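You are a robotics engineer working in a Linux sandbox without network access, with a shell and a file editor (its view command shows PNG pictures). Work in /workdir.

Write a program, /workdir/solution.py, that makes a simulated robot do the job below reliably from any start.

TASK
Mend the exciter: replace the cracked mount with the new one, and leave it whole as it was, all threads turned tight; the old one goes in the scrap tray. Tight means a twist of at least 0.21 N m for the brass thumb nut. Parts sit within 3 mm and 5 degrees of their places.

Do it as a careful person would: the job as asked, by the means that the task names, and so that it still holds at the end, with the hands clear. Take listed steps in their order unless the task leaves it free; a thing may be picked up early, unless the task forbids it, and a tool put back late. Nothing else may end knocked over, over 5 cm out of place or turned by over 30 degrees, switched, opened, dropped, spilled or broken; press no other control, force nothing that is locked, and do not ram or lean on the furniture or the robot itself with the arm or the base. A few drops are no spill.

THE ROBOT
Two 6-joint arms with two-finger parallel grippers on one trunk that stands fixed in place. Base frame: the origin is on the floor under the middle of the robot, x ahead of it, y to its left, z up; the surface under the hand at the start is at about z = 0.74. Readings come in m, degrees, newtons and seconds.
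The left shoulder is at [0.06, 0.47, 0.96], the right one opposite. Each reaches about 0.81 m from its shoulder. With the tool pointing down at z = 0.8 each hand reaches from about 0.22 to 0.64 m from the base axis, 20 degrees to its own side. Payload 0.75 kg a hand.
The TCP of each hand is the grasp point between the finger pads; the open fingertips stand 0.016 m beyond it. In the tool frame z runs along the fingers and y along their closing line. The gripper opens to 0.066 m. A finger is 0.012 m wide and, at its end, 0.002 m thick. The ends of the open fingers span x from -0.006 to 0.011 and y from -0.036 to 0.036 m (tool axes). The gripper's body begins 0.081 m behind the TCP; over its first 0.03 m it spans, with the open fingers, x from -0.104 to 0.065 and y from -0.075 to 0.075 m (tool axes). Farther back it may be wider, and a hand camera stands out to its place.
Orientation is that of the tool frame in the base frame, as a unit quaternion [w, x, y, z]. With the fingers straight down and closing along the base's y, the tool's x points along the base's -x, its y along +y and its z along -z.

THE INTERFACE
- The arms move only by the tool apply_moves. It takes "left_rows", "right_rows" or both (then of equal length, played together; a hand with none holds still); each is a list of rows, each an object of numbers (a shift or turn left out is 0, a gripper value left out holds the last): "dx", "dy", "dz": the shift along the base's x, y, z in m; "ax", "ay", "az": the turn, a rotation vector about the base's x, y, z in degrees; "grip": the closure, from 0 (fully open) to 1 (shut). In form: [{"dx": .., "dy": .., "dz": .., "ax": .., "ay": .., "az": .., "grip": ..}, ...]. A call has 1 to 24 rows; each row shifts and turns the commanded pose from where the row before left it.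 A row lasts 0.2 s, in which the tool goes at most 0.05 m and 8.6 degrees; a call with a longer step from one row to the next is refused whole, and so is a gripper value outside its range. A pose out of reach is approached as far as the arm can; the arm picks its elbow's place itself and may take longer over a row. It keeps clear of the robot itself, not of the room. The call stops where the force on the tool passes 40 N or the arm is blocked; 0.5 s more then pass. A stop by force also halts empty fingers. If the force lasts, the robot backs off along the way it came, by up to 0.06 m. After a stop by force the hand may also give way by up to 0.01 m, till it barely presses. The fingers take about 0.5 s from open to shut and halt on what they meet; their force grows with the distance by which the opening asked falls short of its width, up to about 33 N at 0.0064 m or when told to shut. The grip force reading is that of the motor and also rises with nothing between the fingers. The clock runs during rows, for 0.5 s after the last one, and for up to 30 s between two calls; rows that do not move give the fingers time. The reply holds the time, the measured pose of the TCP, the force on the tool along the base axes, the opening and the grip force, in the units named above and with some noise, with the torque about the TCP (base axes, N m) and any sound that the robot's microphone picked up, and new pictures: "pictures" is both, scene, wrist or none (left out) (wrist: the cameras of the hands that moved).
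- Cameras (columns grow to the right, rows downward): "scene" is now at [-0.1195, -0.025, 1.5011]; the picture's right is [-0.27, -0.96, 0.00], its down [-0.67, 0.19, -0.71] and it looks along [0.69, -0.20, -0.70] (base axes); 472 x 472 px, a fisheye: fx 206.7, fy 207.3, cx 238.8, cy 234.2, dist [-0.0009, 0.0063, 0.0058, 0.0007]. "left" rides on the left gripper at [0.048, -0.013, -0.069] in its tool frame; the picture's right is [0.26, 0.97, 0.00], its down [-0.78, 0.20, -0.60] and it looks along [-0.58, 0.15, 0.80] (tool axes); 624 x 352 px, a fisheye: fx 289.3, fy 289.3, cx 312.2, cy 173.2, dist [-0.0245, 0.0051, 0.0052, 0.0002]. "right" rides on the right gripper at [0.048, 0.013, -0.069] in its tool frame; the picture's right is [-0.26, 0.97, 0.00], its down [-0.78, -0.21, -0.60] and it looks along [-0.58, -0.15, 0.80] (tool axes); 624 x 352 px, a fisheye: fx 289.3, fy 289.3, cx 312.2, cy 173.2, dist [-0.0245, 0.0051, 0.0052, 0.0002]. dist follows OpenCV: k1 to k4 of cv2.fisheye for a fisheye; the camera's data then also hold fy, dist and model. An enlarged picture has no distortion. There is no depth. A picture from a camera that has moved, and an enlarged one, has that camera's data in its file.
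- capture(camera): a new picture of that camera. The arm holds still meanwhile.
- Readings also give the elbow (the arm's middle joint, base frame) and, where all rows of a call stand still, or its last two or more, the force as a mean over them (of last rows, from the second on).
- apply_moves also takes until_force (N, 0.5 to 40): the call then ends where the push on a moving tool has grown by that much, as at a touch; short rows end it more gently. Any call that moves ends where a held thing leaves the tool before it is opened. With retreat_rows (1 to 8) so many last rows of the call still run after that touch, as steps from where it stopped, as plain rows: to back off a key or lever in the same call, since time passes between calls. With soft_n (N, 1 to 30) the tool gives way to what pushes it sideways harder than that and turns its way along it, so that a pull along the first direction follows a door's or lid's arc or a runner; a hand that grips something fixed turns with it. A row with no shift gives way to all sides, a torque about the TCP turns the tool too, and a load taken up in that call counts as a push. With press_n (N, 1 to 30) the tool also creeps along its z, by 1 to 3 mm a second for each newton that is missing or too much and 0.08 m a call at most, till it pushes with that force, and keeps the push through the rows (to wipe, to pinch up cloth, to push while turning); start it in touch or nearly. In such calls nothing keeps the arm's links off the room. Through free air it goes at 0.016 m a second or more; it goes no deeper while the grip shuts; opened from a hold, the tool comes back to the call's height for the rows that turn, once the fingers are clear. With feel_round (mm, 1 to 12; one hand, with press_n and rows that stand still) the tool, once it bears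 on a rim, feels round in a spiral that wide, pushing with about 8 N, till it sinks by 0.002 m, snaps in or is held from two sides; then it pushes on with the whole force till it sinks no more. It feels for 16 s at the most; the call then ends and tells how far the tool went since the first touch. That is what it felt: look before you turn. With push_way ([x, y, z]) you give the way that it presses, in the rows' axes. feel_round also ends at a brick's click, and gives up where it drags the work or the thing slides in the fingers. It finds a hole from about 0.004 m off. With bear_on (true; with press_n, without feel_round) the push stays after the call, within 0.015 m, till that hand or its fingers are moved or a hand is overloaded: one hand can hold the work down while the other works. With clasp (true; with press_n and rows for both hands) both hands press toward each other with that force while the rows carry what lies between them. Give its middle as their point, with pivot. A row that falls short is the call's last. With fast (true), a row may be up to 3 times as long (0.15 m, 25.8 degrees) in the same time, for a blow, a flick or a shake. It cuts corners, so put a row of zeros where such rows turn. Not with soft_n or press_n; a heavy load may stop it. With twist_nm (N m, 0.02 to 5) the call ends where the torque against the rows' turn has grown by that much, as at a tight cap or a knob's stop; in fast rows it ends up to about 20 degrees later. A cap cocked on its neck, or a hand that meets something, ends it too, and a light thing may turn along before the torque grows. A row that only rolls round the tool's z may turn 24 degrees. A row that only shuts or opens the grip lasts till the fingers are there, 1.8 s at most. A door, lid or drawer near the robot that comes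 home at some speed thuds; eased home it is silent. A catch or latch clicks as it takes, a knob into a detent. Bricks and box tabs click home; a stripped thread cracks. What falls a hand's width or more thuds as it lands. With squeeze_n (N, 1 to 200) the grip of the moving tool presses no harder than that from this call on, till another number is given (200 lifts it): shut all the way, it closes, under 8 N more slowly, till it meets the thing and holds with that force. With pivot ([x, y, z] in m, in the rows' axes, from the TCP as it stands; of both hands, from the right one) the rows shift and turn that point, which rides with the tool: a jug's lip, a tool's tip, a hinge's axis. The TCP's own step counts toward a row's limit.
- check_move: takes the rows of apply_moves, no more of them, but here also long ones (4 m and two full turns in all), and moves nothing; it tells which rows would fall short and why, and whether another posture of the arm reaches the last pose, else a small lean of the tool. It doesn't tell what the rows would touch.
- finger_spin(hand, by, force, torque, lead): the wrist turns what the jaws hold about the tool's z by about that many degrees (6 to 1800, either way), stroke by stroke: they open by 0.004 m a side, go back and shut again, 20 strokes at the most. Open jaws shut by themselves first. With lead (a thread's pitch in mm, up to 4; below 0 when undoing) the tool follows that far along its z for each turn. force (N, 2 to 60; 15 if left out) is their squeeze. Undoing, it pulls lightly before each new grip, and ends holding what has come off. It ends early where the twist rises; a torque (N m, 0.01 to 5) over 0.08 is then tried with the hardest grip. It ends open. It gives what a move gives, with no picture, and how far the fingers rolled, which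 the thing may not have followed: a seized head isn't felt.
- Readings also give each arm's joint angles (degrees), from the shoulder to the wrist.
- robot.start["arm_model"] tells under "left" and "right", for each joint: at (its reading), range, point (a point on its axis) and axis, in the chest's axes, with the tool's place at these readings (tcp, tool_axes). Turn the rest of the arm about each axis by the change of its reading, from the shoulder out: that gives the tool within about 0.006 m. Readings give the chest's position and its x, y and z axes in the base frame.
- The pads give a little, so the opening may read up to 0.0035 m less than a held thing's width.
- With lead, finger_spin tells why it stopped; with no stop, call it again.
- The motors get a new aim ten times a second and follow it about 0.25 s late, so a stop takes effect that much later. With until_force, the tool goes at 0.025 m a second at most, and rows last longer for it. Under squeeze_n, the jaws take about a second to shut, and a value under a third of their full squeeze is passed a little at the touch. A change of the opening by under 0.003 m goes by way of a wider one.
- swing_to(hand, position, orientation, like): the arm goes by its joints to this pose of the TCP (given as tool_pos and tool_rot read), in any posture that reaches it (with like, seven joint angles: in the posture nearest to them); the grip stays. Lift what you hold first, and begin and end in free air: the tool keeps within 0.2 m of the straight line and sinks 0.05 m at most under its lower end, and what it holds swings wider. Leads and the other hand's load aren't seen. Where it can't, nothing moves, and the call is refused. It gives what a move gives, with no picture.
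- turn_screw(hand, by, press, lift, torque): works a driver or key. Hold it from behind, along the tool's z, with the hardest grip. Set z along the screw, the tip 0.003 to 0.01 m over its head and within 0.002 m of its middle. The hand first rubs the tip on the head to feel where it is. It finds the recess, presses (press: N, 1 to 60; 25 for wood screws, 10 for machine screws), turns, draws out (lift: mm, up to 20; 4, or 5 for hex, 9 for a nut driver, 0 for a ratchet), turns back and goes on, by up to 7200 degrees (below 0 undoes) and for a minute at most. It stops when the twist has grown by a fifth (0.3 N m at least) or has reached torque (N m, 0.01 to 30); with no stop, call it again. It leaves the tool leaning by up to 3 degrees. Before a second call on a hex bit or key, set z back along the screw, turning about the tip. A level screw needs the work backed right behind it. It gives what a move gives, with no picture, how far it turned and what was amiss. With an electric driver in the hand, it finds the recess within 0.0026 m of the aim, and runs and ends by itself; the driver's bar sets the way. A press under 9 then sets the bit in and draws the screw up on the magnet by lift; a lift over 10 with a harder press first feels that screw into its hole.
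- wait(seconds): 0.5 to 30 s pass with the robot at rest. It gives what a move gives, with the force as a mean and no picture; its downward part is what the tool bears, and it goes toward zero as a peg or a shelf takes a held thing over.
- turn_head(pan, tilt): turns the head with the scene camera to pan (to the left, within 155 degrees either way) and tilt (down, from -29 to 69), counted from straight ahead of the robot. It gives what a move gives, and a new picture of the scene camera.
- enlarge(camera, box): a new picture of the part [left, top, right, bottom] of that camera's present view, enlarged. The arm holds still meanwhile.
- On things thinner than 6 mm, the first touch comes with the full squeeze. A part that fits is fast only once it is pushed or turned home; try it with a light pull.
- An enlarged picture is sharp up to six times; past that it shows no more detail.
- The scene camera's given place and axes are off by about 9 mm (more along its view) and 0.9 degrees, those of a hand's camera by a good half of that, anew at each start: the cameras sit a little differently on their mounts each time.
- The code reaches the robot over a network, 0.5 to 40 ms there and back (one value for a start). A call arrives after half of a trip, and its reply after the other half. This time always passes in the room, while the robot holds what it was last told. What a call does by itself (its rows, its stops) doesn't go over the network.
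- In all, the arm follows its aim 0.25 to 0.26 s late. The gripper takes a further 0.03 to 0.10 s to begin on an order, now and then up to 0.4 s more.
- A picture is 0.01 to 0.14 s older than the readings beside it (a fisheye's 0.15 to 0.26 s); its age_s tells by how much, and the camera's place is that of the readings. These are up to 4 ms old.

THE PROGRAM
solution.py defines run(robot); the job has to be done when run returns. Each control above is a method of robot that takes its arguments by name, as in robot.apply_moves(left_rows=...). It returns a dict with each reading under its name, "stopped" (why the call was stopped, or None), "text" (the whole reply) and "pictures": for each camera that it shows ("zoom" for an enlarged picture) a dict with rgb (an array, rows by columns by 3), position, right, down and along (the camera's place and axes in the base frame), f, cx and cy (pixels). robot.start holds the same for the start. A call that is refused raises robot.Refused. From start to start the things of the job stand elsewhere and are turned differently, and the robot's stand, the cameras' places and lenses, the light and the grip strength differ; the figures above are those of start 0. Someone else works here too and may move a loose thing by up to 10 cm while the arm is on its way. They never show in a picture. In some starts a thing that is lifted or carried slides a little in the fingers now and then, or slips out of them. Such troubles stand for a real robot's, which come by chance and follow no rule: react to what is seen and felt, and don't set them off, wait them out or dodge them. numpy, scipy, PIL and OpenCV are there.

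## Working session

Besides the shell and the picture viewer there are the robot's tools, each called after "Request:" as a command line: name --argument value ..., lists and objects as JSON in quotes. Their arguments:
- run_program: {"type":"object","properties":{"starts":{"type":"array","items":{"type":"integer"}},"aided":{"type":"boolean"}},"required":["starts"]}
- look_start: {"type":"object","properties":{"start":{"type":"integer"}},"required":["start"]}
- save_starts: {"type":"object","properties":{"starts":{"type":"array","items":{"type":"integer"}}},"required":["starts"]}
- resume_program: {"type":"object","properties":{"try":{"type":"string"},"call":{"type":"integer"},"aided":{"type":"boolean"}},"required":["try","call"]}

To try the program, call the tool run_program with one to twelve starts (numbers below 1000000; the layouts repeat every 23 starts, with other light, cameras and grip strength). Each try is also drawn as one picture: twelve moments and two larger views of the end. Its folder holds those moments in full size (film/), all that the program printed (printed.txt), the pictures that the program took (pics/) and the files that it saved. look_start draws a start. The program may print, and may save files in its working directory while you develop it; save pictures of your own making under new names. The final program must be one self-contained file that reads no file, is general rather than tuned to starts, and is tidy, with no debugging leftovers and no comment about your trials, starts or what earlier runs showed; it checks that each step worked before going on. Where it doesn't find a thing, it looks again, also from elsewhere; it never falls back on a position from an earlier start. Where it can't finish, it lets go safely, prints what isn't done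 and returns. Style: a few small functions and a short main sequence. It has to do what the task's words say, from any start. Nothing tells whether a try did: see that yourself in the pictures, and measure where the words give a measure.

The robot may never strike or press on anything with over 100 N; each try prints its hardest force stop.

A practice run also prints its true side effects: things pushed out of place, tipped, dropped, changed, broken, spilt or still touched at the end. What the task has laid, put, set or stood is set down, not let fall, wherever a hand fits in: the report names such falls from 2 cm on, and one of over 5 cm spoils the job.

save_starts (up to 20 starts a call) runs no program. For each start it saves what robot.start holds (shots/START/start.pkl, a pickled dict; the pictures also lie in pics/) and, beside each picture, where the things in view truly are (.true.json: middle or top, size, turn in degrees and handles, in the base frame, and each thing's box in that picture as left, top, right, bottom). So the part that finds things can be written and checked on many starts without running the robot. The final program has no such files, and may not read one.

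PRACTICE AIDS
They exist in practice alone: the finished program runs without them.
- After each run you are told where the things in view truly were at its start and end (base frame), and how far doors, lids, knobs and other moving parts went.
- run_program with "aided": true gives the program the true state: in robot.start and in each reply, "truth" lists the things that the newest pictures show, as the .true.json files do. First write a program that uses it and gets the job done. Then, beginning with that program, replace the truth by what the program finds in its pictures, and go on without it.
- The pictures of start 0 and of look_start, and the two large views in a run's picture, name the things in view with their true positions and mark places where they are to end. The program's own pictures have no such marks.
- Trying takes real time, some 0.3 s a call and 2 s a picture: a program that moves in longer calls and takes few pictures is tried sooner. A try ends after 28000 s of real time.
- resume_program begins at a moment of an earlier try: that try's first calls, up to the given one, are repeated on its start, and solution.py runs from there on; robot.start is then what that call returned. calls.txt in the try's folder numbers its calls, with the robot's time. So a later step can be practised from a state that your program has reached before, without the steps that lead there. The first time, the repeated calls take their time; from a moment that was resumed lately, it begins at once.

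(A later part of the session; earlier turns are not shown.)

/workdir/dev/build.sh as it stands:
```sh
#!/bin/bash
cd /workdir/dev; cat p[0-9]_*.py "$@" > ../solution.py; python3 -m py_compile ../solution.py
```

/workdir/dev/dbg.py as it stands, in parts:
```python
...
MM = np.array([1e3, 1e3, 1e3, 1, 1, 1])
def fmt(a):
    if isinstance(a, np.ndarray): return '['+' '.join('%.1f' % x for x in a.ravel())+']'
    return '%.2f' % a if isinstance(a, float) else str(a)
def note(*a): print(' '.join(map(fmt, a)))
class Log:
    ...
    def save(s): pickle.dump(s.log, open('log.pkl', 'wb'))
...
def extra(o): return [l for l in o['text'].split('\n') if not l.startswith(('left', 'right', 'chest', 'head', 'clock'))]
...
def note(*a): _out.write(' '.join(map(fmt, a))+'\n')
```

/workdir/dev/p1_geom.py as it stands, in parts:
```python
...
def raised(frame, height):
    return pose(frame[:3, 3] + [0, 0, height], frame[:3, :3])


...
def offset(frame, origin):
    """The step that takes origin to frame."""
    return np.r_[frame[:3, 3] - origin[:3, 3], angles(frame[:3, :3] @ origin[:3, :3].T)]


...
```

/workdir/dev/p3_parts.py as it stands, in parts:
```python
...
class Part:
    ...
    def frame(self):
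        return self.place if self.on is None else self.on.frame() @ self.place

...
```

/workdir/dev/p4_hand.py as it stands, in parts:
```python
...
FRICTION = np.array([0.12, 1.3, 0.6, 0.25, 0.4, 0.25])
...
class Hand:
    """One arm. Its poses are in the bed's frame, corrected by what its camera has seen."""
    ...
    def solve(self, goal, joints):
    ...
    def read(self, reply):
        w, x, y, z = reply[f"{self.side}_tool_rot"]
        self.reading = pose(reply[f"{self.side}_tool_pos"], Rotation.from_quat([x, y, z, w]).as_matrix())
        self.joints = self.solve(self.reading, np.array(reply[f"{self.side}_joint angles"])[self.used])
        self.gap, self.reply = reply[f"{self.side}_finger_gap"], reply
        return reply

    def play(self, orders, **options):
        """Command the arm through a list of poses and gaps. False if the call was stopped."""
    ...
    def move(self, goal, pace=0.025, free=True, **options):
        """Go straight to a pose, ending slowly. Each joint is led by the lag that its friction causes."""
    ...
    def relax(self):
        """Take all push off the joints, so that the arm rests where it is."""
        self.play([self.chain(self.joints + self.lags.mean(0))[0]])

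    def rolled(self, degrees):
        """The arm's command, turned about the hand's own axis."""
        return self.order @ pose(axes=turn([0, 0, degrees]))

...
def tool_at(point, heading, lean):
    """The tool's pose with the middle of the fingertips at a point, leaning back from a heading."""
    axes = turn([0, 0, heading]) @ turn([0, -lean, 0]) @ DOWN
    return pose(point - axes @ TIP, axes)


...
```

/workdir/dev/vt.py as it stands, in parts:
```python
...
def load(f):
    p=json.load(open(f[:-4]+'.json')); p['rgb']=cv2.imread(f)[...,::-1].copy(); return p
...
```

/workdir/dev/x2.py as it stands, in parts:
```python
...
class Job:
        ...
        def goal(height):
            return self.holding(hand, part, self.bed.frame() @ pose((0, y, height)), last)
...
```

View /workdir/start0/pics/000_scene.png

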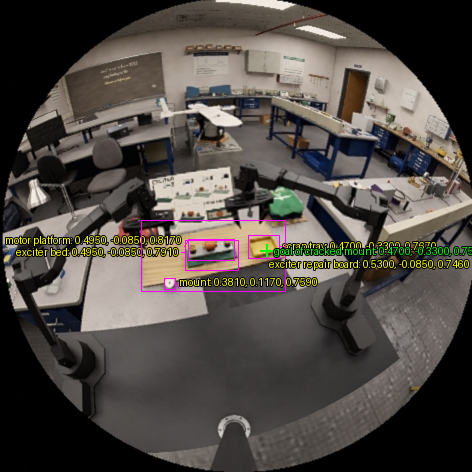

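```bash
cd /workdir; ls runs; ls runs/016_start0; cat runs/016_start0/notes.txt | head -80; cat dev/vt.py; cat dev/mont.py
```

```text
002_start1
003_start0
005_start0
006_start0
006_start7
007_start0
007_start11
007_start13
007_start3
008_start0
009_start0
010_start0
011_start0
012_start0
013_start0
014_start0
015_start0
016_start0
016_start11
016_start12
016_start13
bare.pkl
calls.txt
film
film.png
log.pkl
notes.txt
pics
printed.txt
s01_over.png
s02_over.png
s03_held.png
s04_put.png
s05_over.png
s06_held.png
s07_put.png
s08_over.png
s09_over.png
s10_held.png
s11_put.png
s12_over.png
s13_held.png
s14_put.png
s15_over.png
solution.py
cal 0.83
cal 0.85
look right [1.3 -3.1 0.1 -4.2 -1.3 -0.7] 0.73
  locate bed [0.8 0.1 0.0 -0.0 -0.0 -0.2] -> [0.8 0.1 0.0] 0.74
look right [0.3 0.1 -0.3 -0.1 0.3 -0.1] 0.75
  locate bed [-0.5 -0.0 -0.0 -0.0 0.0 0.3] -> [0.3 0.1 0.0] 0.73
  miss [0.7 2.0 0.1 -0.3 -0.4 -0.3]
at r tip [-1.6 -78.0 66.3] z [0.1 0.6] F [8.4 4.3 -1.6] Tz -0.11 gap 43.80 0.10 q6 -3 t 20.5 
look right [-0.1 -2.1 0.4 -0.1 0.2 0.0] 0.45
  locate bed [0.1 3.6 -0.0 0.0 -0.0 -0.5] -> [0.5 3.7 -0.0] 0.26
  locate nut [-0.1 -0.1 -3.1 0.0 -0.0 0.0] -> [0.3 -78.0 57.9] 0.10
spun r tip [-0.4 -83.2 69.4] z [-0.3 0.0] F [1.5 -1.9 6.7] Tz 0.31 gap 38.70 0.00 q6 -5 t 45.7 
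  misses [2.7 -3.1 0.7 -0.2 2.8 -3.9]
look right [0.9 -0.1 -0.0 -0.0 0.4 0.1] 0.37
  locate bed [-7.7 10.5 0.0 -0.0 0.0 1.3] -> [-7.4 10.5 0.0] 0.16
  locate nut [-0.0 -0.0 -1.5 0.0 -0.0 -0.0] -> [0.4 -78.0 59.5] 0.11
spun r tip [-1.6 -76.9 64.7] z [-0.4 0.5] F [9.4 7.7 -1.1] Tz 0.06 gap 39.10 0.00 q6 -4 t 69.3 
  misses [-0.5 1.4 4.4 -2.9 -1.4 5.4]
PLAN nut [110.0 -130.0 0.0] 5.72 right 15 35.19 25.07
look right [1.0 -0.2 -1.0 0.1 0.2 0.1] 0.29
  locate bed [7.1 8.8 0.0 -0.0 0.0 -1.7] -> [7.4 8.9 0.0] 0.18
look right [1.6 -0.8 -0.1 0.2 0.5 0.2] 0.30
  locate bed [-1.3 7.0 -0.0 -0.0 -0.0 -3.1] -> [-0.9 7.1 -0.0] 0.17
  miss [1.5 0.5 1.7 0.2 -0.2 -0.3]
at r tip [0.0 -78.1 66.1] z [11.6 9.5] F [0.0 1.2 -2.2] Tz 0.02 gap 44.20 0.00 q6 -5 t 88.3 
shut r tip [0.1 -78.4 67.0] z [11.6 9.2] F [-5.0 -2.7 -2.5] Tz 0.01 gap 0.10 0.10 q6 -5 t 92.0 
lift r tip [1.2 -79.3 83.8] z [12.0 9.1] F [0.9 0.9 -7.2] Tz -0.04 gap 0.10 0.00 q6 -5 t 93.7 
lift r tip [1.1 -77.7 98.8] z [11.9 9.1] F [1.0 0.7 -6.7] Tz -0.05 gap 0.10 0.10 q6 -5 t 95.5 
look right [0.1 1.0 -0.2 -0.1 0.4 -0.1] 0.27
  locate nut [2.3 5.3 3.5 -3.2 1.2 0.0] -> [4.0 -71.7 96.9] 0.38
  inhand [-1.6 -1.6 22.1 5.4 -14.3 35.3]
look right [0.3 -0.0 0.3 -0.1 -0.0 0.0] 0.67
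  locate nut [1.7 -0.4 1.6 -0.4 1.6 0.0] -> [109.7 -130.6 17.5] 0.26
down r tip [111.5 -130.0 3.2] z [13.6 7.0] F [-7.9 -3.0 3.0] Tz -0.02 gap 0.10 0.10 q6 -4 t 107.6 
  part [2.0 0.3 -2.7] 0.52
look right [-0.7 -0.0 0.1 0.1 0.0 -0.0] 0.82
  locate nut [0.2 3.6 0.0 -0.0 0.0 -0.0] -> [112.2 -126.0 0.0] 0.05
PLAN bush [90.0 -200.0 0.0] 7.74 right 15 35.19 19.41
look right [-0.2 3.1 0.1 0.0 0.2 -0.1] 0.25
  locate bed [10.4 9.0 0.1 -0.0 0.0 -1.1] -> [10.7 9.1 0.1] 0.19
look right [1.4 0.4 0.6 0.0 0.6 0.1] 0.28
  locate bed [-2.2 8.2 0.0 -0.0 -0.0 -3.2] -> [-1.9 8.3 0.0] 0.14
  miss [0.7 -0.7 0.6 -0.1 -0.3 -0.2]
at r tip [-0.7 -77.5 51.3] z [11.8 8.7] F [1.1 0.2 3.4] Tz 0.03 gap 44.30 0.00 q6 -4 t 128.5 
shut r tip [-0.7 -77.7 51.6] z [11.8 8.7] F [-2.9 -1.1 -2.0] Tz -0.02 gap 0.10 25.20 q6 -4 t 132.2 
lift r tip [0.1 -77.1 68.3] z [12.0 8.7] F [4.6 1.4 -5.9] Tz -0.02 gap 0.10 24.70 q6 -4 t 133.9 
lift r tip [-0.4 -78.4 99.8] z [11.9 8.5] F [-0.2 -0.3 -7.3] Tz -0.02 gap 0.10 25.30 q6 -3 t 136.0 
look right [0.4 1.2 -0.2 -0.2 0.5 -0.0] 0.28
  locate bush [-10.5 4.9 -2.6 -2.5 -4.7 0.0] -> [-9.5 -73.7 92.1] 0.31
  inhand [-2.5 -0.8 21.6 4.8 -14.3 35.1]
look right [0.4 1.2 -0.6 -0.4 -0.0 0.4] 0.60
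  locate bush [1.3 1.0 1.1 -1.4 1.0 -0.0] -> [90.9 -199.3 20.0] 0.17
down r tip [88.4 -199.6 1.9] z [13.8 5.2] F [3.4 0.5 6.1] Tz 0.04 gap 0.10 25.20 q6 -4 t 148.4 
  part [-0.6 -0.1 -3.6] 0.10
look right [1.0 0.2 0.6 0.3 0.0 -0.1] 0.60
  locate bush [2.5 -2.2 0.0 0.0 -0.0 -0.0] -> [91.9 -202.3 0.0] 0.06
look right [-2.9 2.1 -1.6 0.2 -0.1 -0.2] 0.38
  locate bed [11.7 -1.8 0.1 0.0 0.0 -1.1] -> [12.0 -1.7 0.1] 0.15
look right [-2.5 1.5 -1.1 0.2 0.0 -0.3] 0.37
  locate bed [11.7 -1.1 0.1 0.0 0.0 -0.6] -> [12.0 -1.0 0.1] 0.17
  miss [-2.1 -3.0 -27.7 -1.6 1.5 0.6]
STOPPED stopped in row 8 (right hand): the force on the tool passed its limit at 40 N (the readings are from after the stop); the commanded pose is now the measured one
  miss [-2.0 -2.9 -28.7 -1.5 1.6 0.5]
  miss [-0.8 -11.0 -15.3 -1.7 2.4 -1.6]
at r tip [-2.6 80.1 86.0] z [8.3 10.9] F [-11.0 -3.0 -1.0] Tz 0.10 gap 43.40 0.00 q6 -6 t 183.7 ['stops so far: 1, the hardest at 40 N']
look right [-2.9 -2.0 -2.0 0.1 -0.1 -0.3] 0.30
  locate bed [4.2 1.8 0.1 0.0 0.0 0.1] -> [4.5 1.9 0.1] 0.11
  locate nut [-0.1 0.3 3.4 -0.1 -0.0 0.0] -> [0.1 78.4 64.4] 0.23
spun r tip [-1.9 77.7 64.3] z [7.9 9.2] F [13.0 13.5 0.6] Tz 0.05 gap 39.00 0.00 q6 -4 t 225.3 ['stops so far: 1, the hardest at 40 N']
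  misses [-7.9 -4.9 -2.9 1.1 2.7 0.1 4.0 5.6 9.1 1.3 0.2 -1.1 -20.0 -1.0 2.4 -0.6 4.1 3.5]
look right [-1.1 -0.7 -0.8 0.3 0.5 -0.1] 0.33
  locate bed [3.1 6.8 0.1 0.0 -0.0 -1.0] -> [3.5 6.9 0.1] 0.10
  locate nut [-0.0 -0.0 -0.2 0.0 -0.0 0.0] -> [0.2 78.1 60.7] 0.10
spun r tip [-0.8 77.8 67.7] z [7.8 9.1] F [-0.8 -1.1 -2.6] Tz 0.01 gap 38.80 0.10 q6 -4 t 263.5 ['stops so far: 1, the hardest at 40 N']
  misses [0.7 -0.9 1.4 -3.1 2.3 -0.4 -1.0 -1.2 2.1 0.8 -0.2 -0.8 3.3 -3.1 6.0 -0.8 3.3 1.0]
PLAN nut [110.0 -270.0 0.0] 6.00 right 20 46.78 11.91
look right [0.6 -0.3 -0.5 0.3 0.8 -0.1] 0.38
  locate bed [0.2 -0.1 -0.0 -0.0 -0.0 0.1] -> [0.5 -0.0 -0.0] 0.15
look right [-1.6 -3.4 -1.2 0.3 0.2 -0.1] 0.32
  locate bed [2.7 6.5 -0.0 0.0 -0.0 -1.2] -> [3.0 6.6 -0.0] 0.13
# offline helpers
import json, glob, pickle, time, os
for f in ('p1_geom.py','p2_view.py','p3_parts.py'): exec(open('/workdir/dev/'+f).read())
np.set_printoptions(precision=4, suppress=True, linewidth=170)
def load(f):
    p=json.load(open(f[:-4]+'.json')); p['rgb']=cv2.imread(f)[...,::-1].copy(); return p
def draw(v, things, screens=(), k=2, col=(0,0,255), im=None):
    if im is None: im=cv2.resize(v.rgb[...,::-1],None,fx=k,fy=k,interpolation=cv2.INTER_CUBIC)
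    P,_=v.contour(things,screens,spacing=2.0)
    for u in v.project(carry(inv(v.pose),P)): cv2.circle(im,tuple(int(x) for x in ((u+.5)*k-.5)*16),12,col,-1,cv2.LINE_AA,4)
    return im
def grid(ims,cols,f='/workdir/dev/m.png',w=None):
    if w: ims=[cv2.resize(i,(w,int(i.shape[0]*w/i.shape[1])),interpolation=cv2.INTER_AREA) for i in ims]
    H=max(i.shape[0] for i in ims);W=max(i.shape[1] for i in ims)
    out=np.zeros((H*-(-len(ims)//cols),W*cols,3),np.uint8)
    for n,i in enumerate(ims): out[n//cols*H:n//cols*H+i.shape[0],n%cols*W:n%cols*W+i.shape[1]]=i
    cv2.imwrite(f,out)
def q2R(q): return Rotation.from_quat([q[1],q[2],q[3],q[0]]).as_matrix()
def toolpose(o,h): return pose(o[h+'_tool_pos'], q2R(o[h+'_tool_rot']))
def piclog(run):
    """[(file, camera, last readings)] for pictures of a run"""
    log=pickle.load(open(run+'/log.pkl','rb')); files=sorted(f for f in glob.glob(run+'/pics/*.png') if not os.path.basename(f).startswith('000')); out=[]; last=None; i=0
    for name,kw,o in log:
        if 'left_tool_pos' in o: last=o
        for c in sorted(o['pictures']):
            out.append((files[i],kw.get('camera',c),last)); i+=1
    assert i==len(files)
    return out
from scipy.spatial import cKDTree
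def refine(build, g, sg, items, iters=3, reach=2, verbose=True, refit=True):
    """items: dicts with view, frame, guess, spread, screens, arg. build(g,arg)->things. shared geometry g with prior sd sg"""
    g=np.array(g,float); g0=g.copy(); sg=np.array(sg,float)
    for it in range(iters):
        H=np.diag(1/sg**2); b=(g0-g)/sg**2; rs=[]; back={}
        built={}
        def B(j,arg):
            if (j,arg) not in built: built[j,arg]=build(g+(np.eye(len(g))[j]*1e-4 if j>=0 else 0),arg)
            return built[j,arg]
        for I in items:
            v=I['view']; W=lambda j:[(s,I['frame']@p) for s,p in B(j,I.get('arg'))]
            P,T=v.contour(W(-1),I.get('screens',()))
            if len(P)<5: continue
            px,n,mo=v.flow(P,T,I['frame'][:3,3]); miss,clear=v.nearest_edges(px,n,reach)
            A=np.einsum('ni,nij->nj',n,mo); G=np.zeros((len(px),len(g)))
            for j in range(len(g)):
                P2,T2=v.contour(W(j),(),spacing=0.7); px2,n2,_=v.flow(P2,T2,I['frame'][:3,3]); d,k=cKDTree(P2).query(P)
                ok=(d<0.003)&(np.abs((T2[k]*T).sum(1))>0.97); dd=P2[k]-P; dd-=(dd*T2[k]).sum(1)[:,None]*T2[k]
                G[:,j]=ok*(A[:,:3]*dd).sum(1)/1e-4*(norm(dd,axis=1)<3e-4)
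            w=0.5*clear/(1+(miss/(0.4*reach))**2)**2
            key=I.get('group',id(I))
            if key not in back:
                Pi=np.diag(1/np.array(I['spread'])**2); back[key]=[Pi,-Pi@offset(I['frame'],I['guess']),0]
            K=back[key]; K[0]=K[0]+A.T*w@A; K[1]=K[1]+A.T@(w*miss); K[2]=K[2]+G.T*w@A
            H+=G.T*w@G; b+=G.T@(w*miss); rs.append(np.mean(clear*(np.abs(miss)<0.7)))
        for Hp,bp,C in back.values(): H-=C@np.linalg.solve(Hp,C.T); b-=C@np.linalg.solve(Hp,bp)
        dg=np.linalg.solve(H,b); g+=dg
        for I in items:
            Hp,bp,C=back[I.get('group',id(I))]; I['frame']=nudged(I['frame'],np.linalg.solve(Hp,bp-C.T@dg))
        if verbose: print(it,'share %.3f'%np.mean(rs),(g*1e3).round(2))
    if verbose: print('sd',(np.sqrt(np.diag(inv(H)))*1e3).round(2))
    return g
def fingers(gap,T=np.eye(4)): return [(FINGERS[s],T@pose((0,s*gap/2,0))) for s in (1,-1)]
def calib(pic,T,gap=0.066):
    v=View(pic); M=inv(T)@v.pose; v.pose=M
    F,C,sh=v.fit(fingers(gap),np.eye(4),[.005,.004,.006,.3,.3,.3]); return inv(F)@M, M, sh
import sys,cv2,numpy as np
# usage: mont.py cols width files...
cols,w=int(sys.argv[1]),int(sys.argv[2]); ims=[]
for f in sys.argv[3:]:
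    im=cv2.imread(f); im=cv2.resize(im,(w,int(im.shape[0]*w/im.shape[1])),interpolation=cv2.INTER_CUBIC if w>im.shape[1] else cv2.INTER_AREA)
    cv2.putText(im,f.split('/')[-1][:-4],(4,14),0,0.45,(0,255,255),1); ims.append(im)
rows=[]
for i in range(0,len(ims),cols):
    r=ims[i:i+cols]; h=max(x.shape[0] for x in r); R=np.zeros((h,w*cols,3),np.uint8)
    for j,x in enumerate(r): R[:x.shape[0],j*w:(j+1)*w]=x
    rows.append(R)
cv2.imwrite('/workdir/dev/m.png',np.vstack(rows))
```

```bash
cd /workdir/dev; export OMP_NUM_THREADS=1 OPENBLAS_NUM_THREADS=1; python3 - <<'E'
import pickle, numpy as np
np.set_printoptions(precision=1, suppress=True, linewidth=200)
for run,side,t0,t1 in (('016_start0','right',19,70),('016_start11','right',19,70)):
  print(run)
  for name,kw,o in pickle.load(open(f'../runs/{run}/log.pkl','rb')):
    if side+'_tool_pos' not in o or not t0<o['clock']<t1: continue
    rows=kw.get(side+'_rows',[]); tot=sum(np.array([r.get(k,0) for k in ('dx','dy','dz','ax','ay','az')],float) for r in rows)
    print('%.1f'%o['clock'],len(rows),tot*[1e3,1e3,1e3,1,1,1] if len(rows) else '', np.array(o[side+'_tool_pos'])*1e3, np.array(o[side+'_joint angles']), o[side+'_finger_gap'], o[side+'_contact_force'], o['stopped'] or '')
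E
grep -l finger_spin ../runs/*/calls.txt
```

```text
016_start0
19.6 2 [ 4.   5.4 14.7  1.9 -1.4 -0. ] [ 495.5 -158.2  836.1] [34.  42.6  0.  68.   4.7 67.3 -3.1] 0.0438 [8.7, 6.5, -0.1] 
20.5 2 [-0.3 -5.5 -1.  -0.9  0.5  0.3] [ 494.7 -159.1  835.1] [34.  42.6  0.  68.2  4.7 67.3 -3.5] 0.0438 [8.4, 4.3, -1.6] 
21.2 1 [-0.9  2.4 -0.9  0.3 -0.2 -0. ] [ 493.5 -159.6  834. ] [34.  42.6  0.  68.4  4.8 67.3 -3.5] 0.0438 [10.1, 7.6, 0.5] 
24.0 8 [0. 0. 0. 0. 0. 0.] [ 492.9 -160.4  834. ] [33.9 42.5  0.  68.5  4.9 67.5 -4. ] 0.0387 [-0.7, -0.1, -0.9] 
24.7 1 [1.6 0.4 1.7 0.  0.  0. ] [ 494.  -160.1  835.1] [33.9 42.5  0.  68.3  4.8 67.5 -3.8] 0.0387 [-7.7, -5.2, -2.6] 
32.2 24 [  0.    0.    0.   -1.1 -12.1 149.5] [ 496.6 -156.3  845.9] [  34.4   43.2    0.    64.9    3.7   71.  -152.3] 0.0 [-2.1, -1.0, 3.1] 
34.5 8 [   0.     0.     0.     1.1   12.1 -149.5] [ 498.7 -159.5  840.7] [33.6 42.7  0.  66.9  4.8 68.4 -4.5] 0.0389 [3.2, 2.4, 0.7] 
35.3 1 [-1.9 -0.1 -2.3  0.   0.   0. ] [ 496.6 -159.3  836.8] [33.8 42.7  0.  67.6  4.7 67.7 -3.7] 0.0389 [9.3, 6.0, 0.0] 
42.6 24 [  0.    0.    0.   -1.1 -12.1 149.5] [ 496.  -159.3  843.8] [  34.2   42.9    0.    65.8    3.7   70.3 -152.6] 0.0 [-3.7, -2.7, 2.4] 
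45.0 8 [   0.     0.     0.     1.1   12.1 -149.5] [ 496.1 -164.   838.1] [33.5 42.4  0.  67.9  4.4 68.4 -5.1] 0.0387 [6.7, 0.1, 7.2] 
45.7 1 [0. 0. 0. 0. 0. 0.] [ 496.  -164.   838.1] [33.5 42.4  0.  67.9  4.4 68.4 -4.9] 0.0387 [1.5, -1.9, 6.7] 
48.2 1 [-0.3  2.6 -0.8  0.   0.   0. ] [ 495.8 -163.9  838.1] [33.5 42.4  0.  68.   4.5 68.3 -4.5] 0.0383 [-2.9, -5.7, 5.3] 
55.7 24 [  0.    0.    0.   -1.1 -12.1 149.5] [ 494.8 -156.6  843.2] [  34.5   43.1    0.    65.5    3.7   70.5 -152. ] 0.0 [-6.4, -4.1, 1.0] 
58.0 8 [   0.     0.     0.     1.1   12.1 -149.5] [ 494.2 -156.8  831.4] [34.1 43.2  0.  67.8  4.9 67.3 -4. ] 0.0391 [10.0, 6.6, -0.4] 
58.8 1 [ 0.8 -1.8  3.3  0.   0.   0. ] [ 494.2 -156.9  831.2] [34.1 43.2  0.  67.9  4.9 67.2 -3.7] 0.0391 [8.4, 4.5, -2.7] 
66.3 24 [  0.    0.    0.   -1.1 -12.1 149.5] [ 497.2 -158.4  845. ] [  34.2   43.2    0.    65.     3.6   70.9 -152.3] 0.0003 [-0.4, -0.6, 2.6] 
68.6 8 [   0.     0.     0.     1.1   12.1 -149.5] [ 495.1 -157.8  834. ] [34.  43.2  0.  67.2  4.9 68.1 -4.1] 0.0391 [10.8, 7.2, -0.9] 
69.3 1 [0. 0. 0. 0. 0. 0.] [ 494.9 -157.9  833.5] [34.  43.2  0.  67.3  4.9 68.  -3.7] 0.0391 [9.4, 7.7, -1.1] 
016_start11
20.5 5 [ -1.5  -1.2 -16.9  -0.4   0.2   0.1] [493.6 -66.8 825.6] [43.8 59.4  0.  37.5 -2.5 81.4  1.6] 0.044 [-15.3, -15.1, 1.3] 
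22.5 7 [ 6.   5.8 49.   2.5 -2.6 -0.2] [498.2 -62.4 848.7] [43.9 59.2  0.  33.6 -2.8 84.2  1.7] 0.044 [15.7, 14.3, -1.6] 
24.2 6 [ -4.8  -5.8 -47.9  -1.9   2.8  -0.2] [495.7 -64.  829.7] [43.7 59.5  0.  36.5 -2.3 81.5  1.9] 0.044 [0.4, 0.5, 3.8] 
26.0 6 [ 5.   5.9 47.8  1.9 -2.9  0.6] [497.9 -62.5 846.1] [43.8 59.1  0.  34.2 -2.6 83.7  1.4] 0.044 [5.2, 4.0, -4.8] 
26.7 1 [ -1.6  -2.2 -16.7  -0.9   1.3  -0.1] [496.5 -63.1 841.9] [43.8 59.   0.  35.1 -2.4 83.1  1.4] 0.044 [13.6, 13.1, 0.0] 
29.6 8 [0. 0. 0. 0. 0. 0.] [497.2 -63.9 840.7] [43.7 59.3  0.  34.9 -2.4 83.2  0.9] 0.0388 [13.6, 13.3, -0.5] 
30.4 1 [ 0.   0.4 -4.5  0.   0.   0. ] [497.9 -63.7 840.6] [43.7 59.3  0.  35.  -2.4 82.9  1.2] 0.0388 [6.7, 6.3, -0.5] 
37.7 24 [  0.    0.    0.  -14.1  -1.6 149.3] [499.5 -61.9 852. ] [  44.1   61.5    0.    28.4   -3.8   87.9 -147.9] 0.0008 [-7.9, -8.6, 1.7] 
40.6 8 [   0.     0.     0.    14.1    1.6 -149.3] [494.9 -63.6 827.4] [43.9 60.4  0.  35.2 -2.4 82.6  1.1] 0.0385 [8.0, 7.1, -4.0] 
41.3 1 [1.4 0.3 3.5 0.  0.  0. ] [496.6 -62.2 835.3] [43.9 60.5  0.  33.5 -2.4 83.9  1.1] 0.0385 [-4.4, -4.0, -4.0] 
48.9 24 [  0.    0.    0.  -14.1  -1.6 149.3] [501.1 -61.4 855.1] [  44.    62.2    0.    26.4   -3.7   89.1 -148.3] 0.0001 [5.7, 4.5, 2.6] 
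51.3 8 [   0.     0.     0.    14.1    1.6 -149.3] [496.8 -62.8 831.6] [43.7 61.3  0.  32.7 -2.3 84.3  0.9] 0.0388 [5.0, 5.3, -4.3] 
52.0 1 [0. 0. 0. 0. 0. 0.] [497.  -62.8 831.9] [43.7 61.3  0.  32.7 -2.3 84.3  1. ] 0.0388 [1.3, 0.6, -4.2] 
53.7 1 [-0.1 -0.2  0.9  0.   0.   0. ] [497.4 -63.  832.6] [43.7 61.2  0.  32.7 -2.3 84.3  1. ] 0.0388 [13.1, 12.9, -2.9] 
61.2 24 [  0.    0.    0.  -14.1  -1.6 149.3] [500.7 -61.3 857.2] [  44.1   62.4    0.    25.5   -3.8   89.9 -148.3] 0.0 [-2.4, -2.4, 2.4] 
63.5 8 [   0.     0.     0.    14.1    1.6 -149.3] [496.3 -63.3 832. ] [43.7 60.8  0.  33.6 -2.3 83.8  0.6] 0.0391 [16.8, 16.2, -2.5] 
64.3 1 [0.3 0.1 0.8 0.  0.  0. ] [496.5 -63.1 832.9] [43.7 60.8  0.  33.4 -2.3 84.   1.1] 0.0391 [-1.9, -2.3, -5.4] 
../runs/008_start0/calls.txt
```

```bash
cd /workdir/dev; export OMP_NUM_THREADS=1 OPENBLAS_NUM_THREADS=1; python3 - <<'E'
import pickle, numpy as np
np.set_printoptions(precision=4, suppress=True, linewidth=200)
s=pickle.load(open('../shots/0/start.pkl','rb'))
m=s['arm_model']['right']
for k,v in m.items(): print(k, np.array(v) if not isinstance(v,str) else v)
ax=np.array(m['axis'][-1]); p=np.array(m['point'][-1]); d=np.array(m['tcp'])-p
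print('off axis', np.array(m['tool_axes'])@(d-ax*(d@ax)), 'axis in tool', np.array(m['tool_axes'])@ax)
print([k for k in s])
E
grep -n -i "finger_spin" ../runs/008_start0/calls.txt; python3 - <<'E'
import pickle
L=pickle.load(open('/workdir/runs/008_start0/log.pkl','rb'))
for i,(n,kw,o) in enumerate(L):
    if n=='finger_spin': print(kw); print(L[i-1][2].get('text')); print(o['text'])
E
```

```text
at [40.78  8.05  0.   84.28  0.11 88.27 40.62]
range [[-175.  175.]
 [-104.   70.]
 [   0.    0.]
 [   2.  178.]
 [-175.  175.]
 [-105.  126.]
 [-175.  175.]]
point [[ 0.06   -0.47   -0.0481]
 [ 0.06   -0.47    0.    ]
 [ 0.06   -0.47    0.    ]
 [ 0.1365 -0.404   0.2887]
 [ 0.2878 -0.2735  0.2806]
 [ 0.3634 -0.2083  0.2765]
 [ 0.3625 -0.2088  0.1718]]
axis [[ 0.      0.      1.    ]
 [-0.6532  0.7572  0.    ]
 [ 0.      0.      0.    ]
 [-0.6532  0.7572  0.    ]
 [ 0.7566  0.6526 -0.0407]
 [-0.6531  0.7573  0.002 ]
 [-0.0093 -0.0054 -0.9999]]
slides [False False False False False False False]
tcp [ 0.3617 -0.2093  0.0768]
tool_axes [[-1.     -0.0018  0.0085]
 [-0.0019  1.     -0.0054]
 [-0.0085 -0.0054 -0.9999]]
off axis [-0.0001  0.      0.    ] axis in tool [0.0008 0.     0.9999]
['stopped', 'text', 'clock', 'left_tool_pos', 'left_tool_rot', 'left_contact_force', 'left_ft_torque', 'left_finger_gap', 'left_gripper_force', 'left_joint angles', 'left_elbow', 'right_tool_pos', 'right_tool_rot', 'right_contact_force', 'right_ft_torque', 'right_finger_gap', 'right_gripper_force', 'right_joint angles', 'right_elbow', 'chest position', 'chest axes', 'head pan, tilt', 'pictures', 'arm_model']
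157:157 182.1 s finger_spin
159:159 248.3 s finger_spin
161:161 273.9 s finger_spin
{'hand': 'right', 'by': -360}
clock: 148.6
left_tool_pos: [0.3476, 0.2636, 1.0031]
left_tool_rot: [0.016, 0.174, 0.985, -0.016]
left_contact_force: [0.8, -0.6, 0.6]
left_mean force: [0.16, -0.14, -0.21]
left_ft_torque: [0.01, -0.01, 0.02]
left_finger_gap: 0.066
left_gripper_force: 0.1
left_joint angles: [35.2, -1.5, 0.0, 102.9, 0.9, 76.3, 14.9]
left_elbow: [0.1002, 0.4392, 1.2613]
right_tool_pos: [0.4975, -0.158, 0.8331]
right_tool_rot: [0.007, -0.303, 0.952, 0.039]
right_contact_force: [-4.8, -3.2, 2.3]
right_mean force: [-5.1, -2.99, 2.03]
right_ft_torque: [-0.16, 0.16, 0.05]
right_finger_gap: 0.0659
right_gripper_force: 0.0
right_joint angles: [34.0, 43.3, 0.0, 67.2, 4.4, 67.6, -2.9]
right_elbow: [0.2659, -0.3338, 1.1352]
right joints allow a turn about the tool's z of: [170.0, -170.0]
chest position: [0.0001, 0.0001, 0.9601]
chest axes: [[1.0, 0.0, 0.0], [0.0, 1.0, 0.0], [0.0, 0.0, 1.0]]
head pan, tilt: [-16.0, 44.4]
clock: 182.1
left_tool_pos: [0.3476, 0.2636, 1.0032]
left_tool_rot: [0.016, 0.174, 0.985, -0.016]
left_contact_force: [-0.2, -0.4, 0.6]
left_ft_torque: [-0.02, 0.0, 0.01]
left_finger_gap: 0.066
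left_gripper_force: 0.0
left_joint angles: [35.2, -1.6, 0.0, 102.9, 0.9, 76.3, 14.9]
left_elbow: [0.0982, 0.4387, 1.2615]
right_tool_pos: [0.4907, -0.1615, 0.8351]
right_tool_rot: [-0.03, 0.969, 0.245, 0.004]
right_contact_force: [0.3, -2.1, 0.3]
right_ft_torque: [0.28, 0.03, -0.02]
right_finger_gap: 0.0295
right_gripper_force: 12.4
right_joint angles: [34.4, 41.8, 0.0, 69.5, 3.3, 67.0, -175.3]
right_elbow: [0.2602, -0.3334, 1.1442]
chest position: [0.0001, 0.0001, 0.9601]
chest axes: [[1.0, 0.0, 0.0], [0.0, 1.0, 0.0], [0.0, 0.0, 1.0]]
head pan, tilt: [-16.0, 44.4]
fingers rolled: -153.0
strokes: 5
stopped: the arm has no room for the strokes
{'hand': 'right', 'by': -360}
clock: 182.8
left_tool_pos: [0.3476, 0.2636, 1.0032]
left_tool_rot: [0.016, 0.174, 0.985, -0.016]
left_contact_force: [-0.1, 0.4, -0.5]
left_mean force: [0.04, -0.14, 0.19]
left_ft_torque: [0.01, -0.01, 0.0]
left_finger_gap: 0.066
left_gripper_force: 0.0
left_joint angles: [35.2, -1.6, 0.0, 102.9, 0.9, 76.3, 14.9]
left_elbow: [0.0982, 0.4387, 1.2615]
right_tool_pos: [0.4907, -0.1615, 0.8351]
right_tool_rot: [-0.029, 0.969, 0.246, 0.004]
right_contact_force: [0.8, -1.3, 0.0]
right_mean force: [0.38, -1.88, -0.28]
right_ft_torque: [0.37, 0.08, -0.03]
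right_finger_gap: 0.029
right_gripper_force: 31.8
right_joint angles: [34.5, 41.8, 0.0, 69.5, 3.2, 67.0, -175.3]
right_elbow: [0.2602, -0.3334, 1.1442]
right joints allow a turn about the tool's z of: [350.0, 0.0]
chest position: [0.0001, 0.0001, 0.9601]
chest axes: [[1.0, 0.0, 0.0], [0.0, 1.0, 0.0], [0.0, 0.0, 1.0]]
head pan, tilt: [-16.0, 44.4]
clock: 248.3
left_tool_pos: [0.3476, 0.2636, 1.0033]
left_tool_rot: [0.016, 0.174, 0.985, -0.016]
left_contact_force: [-0.1, 0.6, -1.0]
left_mean force: [-0.13, 0.01, -0.02]
left_ft_torque: [0.03, 0.0, 0.03]
left_finger_gap: 0.066
left_gripper_force: 0.1
left_joint angles: [35.2, -1.6, 0.0, 102.9, 0.9, 76.3, 14.9]
left_elbow: [0.0982, 0.4387, 1.2615]
right_tool_pos: [0.4926, -0.1607, 0.8404]
right_tool_rot: [-0.03, 0.995, 0.094, -0.001]
right_contact_force: [-3.1, -1.6, -0.6]
right_mean force: [-3.15, -2.0, -1.18]
right_ft_torque: [0.19, -0.19, -0.05]
right_finger_gap: 0.045
right_gripper_force: 0.0
right_joint angles: [34.5, 41.9, 0.0, 68.3, 3.2, 68.2, -157.5]
right_elbow: [0.2613, -0.333, 1.1401]
chest position: [0.0001, 0.0001, 0.9601]
chest axes: [[1.0, 0.0, 0.0], [0.0, 1.0, 0.0], [0.0, 0.0, 1.0]]
head pan, tilt: [-16.0, 44.4]
fingers rolled: -190.0
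strokes: 7
{'hand': 'right', 'by': -360}
clock: 249.0
left_tool_pos: [0.3476, 0.2636, 1.0033]
left_tool_rot: [0.016, 0.174, 0.985, -0.016]
left_contact_force: [0.0, -0.6, 0.5]
left_mean force: [0.0, -0.2, -0.16]
left_ft_torque: [0.01, 0.0, -0.02]
left_finger_gap: 0.066
left_gripper_force: 0.0
left_joint angles: [35.2, -1.6, 0.0, 102.9, 0.9, 76.3, 14.9]
left_elbow: [0.0982, 0.4387, 1.2615]
right_tool_pos: [0.4926, -0.1607, 0.8404]
right_tool_rot: [-0.03, 0.995, 0.094, -0.001]
right_contact_force: [-2.3, -2.4, -0.8]
right_mean force: [-3.19, -1.59, -0.69]
right_ft_torque: [0.21, -0.15, -0.06]
right_finger_gap: 0.045
right_gripper_force: 0.1
right_joint angles: [34.5, 41.9, 0.0, 68.3, 3.2, 68.2, -157.5]
right_elbow: [0.2613, -0.333, 1.1401]
right joints allow a turn about the tool's z of: [330.0, -10.0]
chest position: [0.0001, 0.0001, 0.9601]
chest axes: [[1.0, 0.0, 0.0], [0.0, 1.0, 0.0], [0.0, 0.0, 1.0]]
head pan, tilt: [-16.0, 44.4]
clock: 273.9
left_tool_pos: [0.3476, 0.2636, 1.0033]
left_tool_rot: [0.016, 0.174, 0.985, -0.016]
left_contact_force: [0.1, -1.5, -0.1]
left_ft_torque: [-0.01, -0.01, -0.01]
left_finger_gap: 0.066
left_gripper_force: 0.0
left_joint angles: [35.2, -1.6, 0.0, 102.9, 0.9, 76.3, 14.9]
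left_elbow: [0.0982, 0.4387, 1.2615]
right_tool_pos: [0.4909, -0.1608, 0.8392]
right_tool_rot: [-0.017, 0.967, 0.254, 0.004]
right_contact_force: [2.3, 0.2, -0.5]
right_ft_torque: [0.21, 0.07, -0.05]
right_finger_gap: 0.0296
right_gripper_force: 13.0
right_joint angles: [35.0, 42.0, 0.0, 68.4, 1.8, 68.4, -175.1]
right_elbow: [0.2606, -0.3287, 1.1414]
chest position: [0.0001, 0.0001, 0.9601]
chest axes: [[1.0, 0.0, 0.0], [0.0, 1.0, 0.0], [0.0, 0.0, 1.0]]
head pan, tilt: [-16.0, 44.4]
fingers rolled: -3.0
strokes: 3
stopped: the arm has no room for the strokes
```

```bash
cd /workdir/dev; export OMP_NUM_THREADS=1 OPENBLAS_NUM_THREADS=1; python3 - <<'E'
import pickle, numpy as np, glob
np.set_printoptions(precision=4, suppress=True, linewidth=200)
for n in [*range(20),23,46]:
    s=pickle.load(open(f'../shots/{n}/start.pkl','rb'))
    print(n, s['left_tool_pos'], s['left_tool_rot'], s['right_tool_pos'], s['right_tool_rot'])
E
grep -l "check_move\|swing_to" ../runs/*/calls.txt
```

```text
0 [0.3396, 0.101, 1.0465] [-0.004, 0.0, 1.0, 0.005] [0.3618, -0.2095, 1.0367] [-0.004, -0.001, 1.0, -0.003]
1 [0.3011, 0.1873, 1.0925] [-0.004, 0.0, 1.0, 0.004] [0.3284, -0.1324, 1.0345] [-0.004, -0.001, 1.0, -0.005]
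2 [0.3238, 0.1449, 1.0209] [-0.003, 0.0, 1.0, 0.005] [0.3028, -0.183, 1.0962] [-0.003, -0.001, 1.0, -0.004]
3 [0.3262, 0.1381, 1.054] [-0.003, 0.001, 1.0, 0.004] [0.3417, -0.7002, 1.0438] [-0.015, 0.001, 1.0, 0.012]
4 [0.3228, 0.1464, 1.0643] [-0.003, 0.001, 1.0, 0.004] [0.2661, -0.1151, 1.0819] [-0.003, -0.001, 1.0, -0.004]
5 [0.3779, 0.1783, 0.996] [-0.004, 0.001, 1.0, 0.003] [0.3285, -0.1311, 1.0599] [-0.004, 0.0, 1.0, -0.003]
6 [0.3111, 0.1702, 1.0553] [-0.003, 0.0, 1.0, 0.005] [0.2643, -0.1191, 1.0806] [-0.002, -0.001, 1.0, -0.004]
7 [0.2809, 0.0726, 1.0633] [-0.004, 0.001, 1.0, 0.006] [0.3137, -0.1639, 1.1011] [-0.004, -0.001, 1.0, -0.004]
8 [0.3521, 0.2247, 1.0324] [-0.005, 0.001, 1.0, 0.003] [0.3221, -0.1469, 1.0443] [-0.004, -0.001, 1.0, -0.005]
9 [0.2849, 0.0544, 1.0448] [-0.004, 0.001, 1.0, 0.006] [0.3386, -0.245, 1.043] [-0.003, 0.0, 1.0, -0.003]
10 [0.3537, 0.3341, 1.0931] [-0.004, 0.001, 1.0, 0.001] [0.386, -0.627, 0.9813] [-0.018, 0.0, 1.0, 0.008]
11 [0.3239, 0.1436, 1.063] [-0.003, 0.0, 1.0, 0.004] [0.3281, -0.1333, 1.0521] [-0.004, -0.002, 1.0, -0.003]
12 [0.3549, 0.299, 1.081] [-0.004, 0.001, 1.0, 0.003] [0.3516, -0.038, 0.9937] [-0.004, -0.001, 1.0, -0.007]
13 [0.3288, 0.1312, 0.9961] [-0.003, 0.0, 1.0, 0.004] [0.3374, -0.108, 1.0356] [-0.003, 0.002, 1.0, -0.004]
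14 [0.3482, 0.0674, 0.9947] [-0.004, 0.0, 1.0, 0.006] [0.3182, -0.1557, 1.0389] [-0.003, 0.0, 1.0, -0.003]
15 [0.3298, 0.1274, 0.9962] [-0.004, 0.001, 1.0, 0.005] [0.2772, -0.0842, 1.0673] [-0.003, 0.0, 1.0, -0.005]
16 [0.3124, 0.1678, 1.0599] [-0.003, 0.001, 1.0, 0.003] [0.3358, -0.1123, 1.042] [-0.004, 0.001, 1.0, -0.006]
17 [0.3203, 0.1524, 1.0614] [-0.003, 0.001, 1.0, 0.005] [0.3295, -0.1283, 1.0529] [-0.004, 0.0, 1.0, -0.004]
18 [0.3215, 0.1487, 1.0288] [-0.004, 0.001, 1.0, 0.005] [0.3424, -0.0899, 1.0252] [-0.003, -0.002, 1.0, -0.005]
19 [0.3008, 0.1871, 1.0975] [-0.004, 0.0, 1.0, 0.004] [0.338, -0.1051, 0.9956] [-0.002, 0.0, 1.0, -0.004]
23 [0.3416, 0.0925, 0.995] [-0.004, 0.001, 1.0, 0.006] [0.3049, -0.1796, 1.0974] [-0.003, -0.001, 1.0, -0.003]
46 [0.3374, 0.1071, 0.9953] [-0.004, 0.0, 1.0, 0.005] [0.3477, -0.2322, 1.0909] [-0.004, -0.001, 1.0, -0.002]
```

```bash
cd /workdir/dev
cat > e12.py <<'E'
def run(robot):
    r = Log(robot); h = Hand(r, 'right', np.eye(4))
    def show(tag):
        try: lag = h.solve(h.order, h.joints) - h.joints
        except Exception: lag = np.zeros(6)
        note(tag, 'pos', h.reading[:3, 3]*1e3, 'q', h.joints, 'lag', lag, 'F', np.array(h.reply['right_contact_force']), 't', h.reply['clock'], extra(h.reply)[1:] or '')
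    def rolls():
        for d in (150, -300, 150):
            h.play([h.rolled(d/2)] + [h.rolled(d)]); show('  roll %d' % d)
    def sync(goal):
        x, y, z, w = Rotation.from_matrix(goal[:3, :3]).as_quat()
        h.read(r.swing_to(hand='right', position=goal[:3, 3].tolist(), orientation=[w, x, y, z])); h.order = goal; show('swing')
    try:
        note(r.check_move(right_rows=[{'dx': 0.01}])['text'])
        note(r.check_move(right_rows=[{'dx': 0.6}])['text'])
        show('start'); rolls()
        sync(tool_at([0.45, -0.2, 0.92], 35, 0)); note(h.reply['text']); rolls()
        h.lags = np.array([0, -0.3, -0.65, 0, 0, 0]) + [FRICTION, -FRICTION]
        for dist, lean in ((0.56, 0), (0.58, 0), (0.60, 5), (0.64, 15)):
            p = np.array([0.06 + dist*np.cos(np.radians(20)), -0.47 + dist*np.sin(np.radians(20)), 0.87])
            for dz in (0.03, 0, 0.012, 0, 0.03, 0.01, 0, -0.005, -0.01):
                g = tool_at(p + [0, 0, dz], 20, lean); h.move(g, pace=0.025 if dz == 0.03 else 0.008); show('d%.2f dz%.3f' % (dist, dz) + fmt(offset(h.frame(), g)*MM))
            h.relax(); show('relax'); rolls()
        h.play([raised(h.order, 0.05)], until_force=0.5); show('stop'); rolls()
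        sync(h.reading); rolls()
    except Exception as e:
        import traceback; print(traceback.format_exc()[-600:])
    finally:
        r.save()
E
./build.sh dbg.py e12.py
```

```text
(no output)
```

Request:
run_program --starts '[0]' --aided true

```text
start 0: the program ran to its end; ended at 134 s after 69 calls; force stops 0; side effects: none; picture: runs/017_start0/film.png
truly, at the start (base frame, m): exciter bed middle [0.495, -0.085, 0.791], turned -90.0 degrees; motor platform middle [0.495, -0.085, 0.817], turned -90.0 degrees; mount middle [0.381, 0.117, 0.759], turned -5.0 degrees; top bush middle [0.495, -0.007, 0.805], turned -90.0 degrees; mount middle [0.495, -0.163, 0.778], turned -90.0 degrees; top bush middle [0.495, -0.163, 0.805], turned -90.0 degrees; brass thumb nut middle [0.495, -0.007, 0.82], turned -90.0 degrees; brass thumb nut middle [0.495, -0.163, 0.82], turned -90.0 degrees; cracked mount middle [0.495, -0.007, 0.778], turned -90.0 degrees; scrap tray top [0.47, -0.33, 0.756], turned -90.0 degrees; scrap tray middle [0.47, -0.33, 0.767], turned -90.0 degrees; exciter repair board middle [0.53, -0.085, 0.746], turned -90.0 degrees
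truly, at the end (base frame, m): exciter bed middle [0.495, -0.085, 0.791], turned -90.0 degrees; motor platform middle [0.495, -0.085, 0.817], turned -90.0 degrees; mount middle [0.381, 0.117, 0.759], turned -5.0 degrees; mount middle [0.495, -0.163, 0.778], turned -90.0 degrees; top bush middle [0.495, -0.163, 0.805], turned -90.0 degrees; brass thumb nut middle [0.495, -0.163, 0.82], turned -90.0 degrees; scrap tray top [0.47, -0.33, 0.756], turned -90.0 degrees; scrap tray middle [0.47, -0.33, 0.767], turned -90.0 degrees; exciter repair board middle [0.53, -0.085, 0.746], turned -90.0 degrees; exciter leaflet middle [0.785, -0.052, 0.873], turned -90.0 degrees; folded blue t-shirt middle [0.742, -0.549, 0.779], turned 91.0 degrees; green t-shirt middle [0.76, -0.549, 0.801]; folded blue t-shirt middle [0.749, -0.554, 0.758], turned 89.0 degrees; shirt board middle [0.745, -0.55, 0.744], turned -90.0 degrees
```

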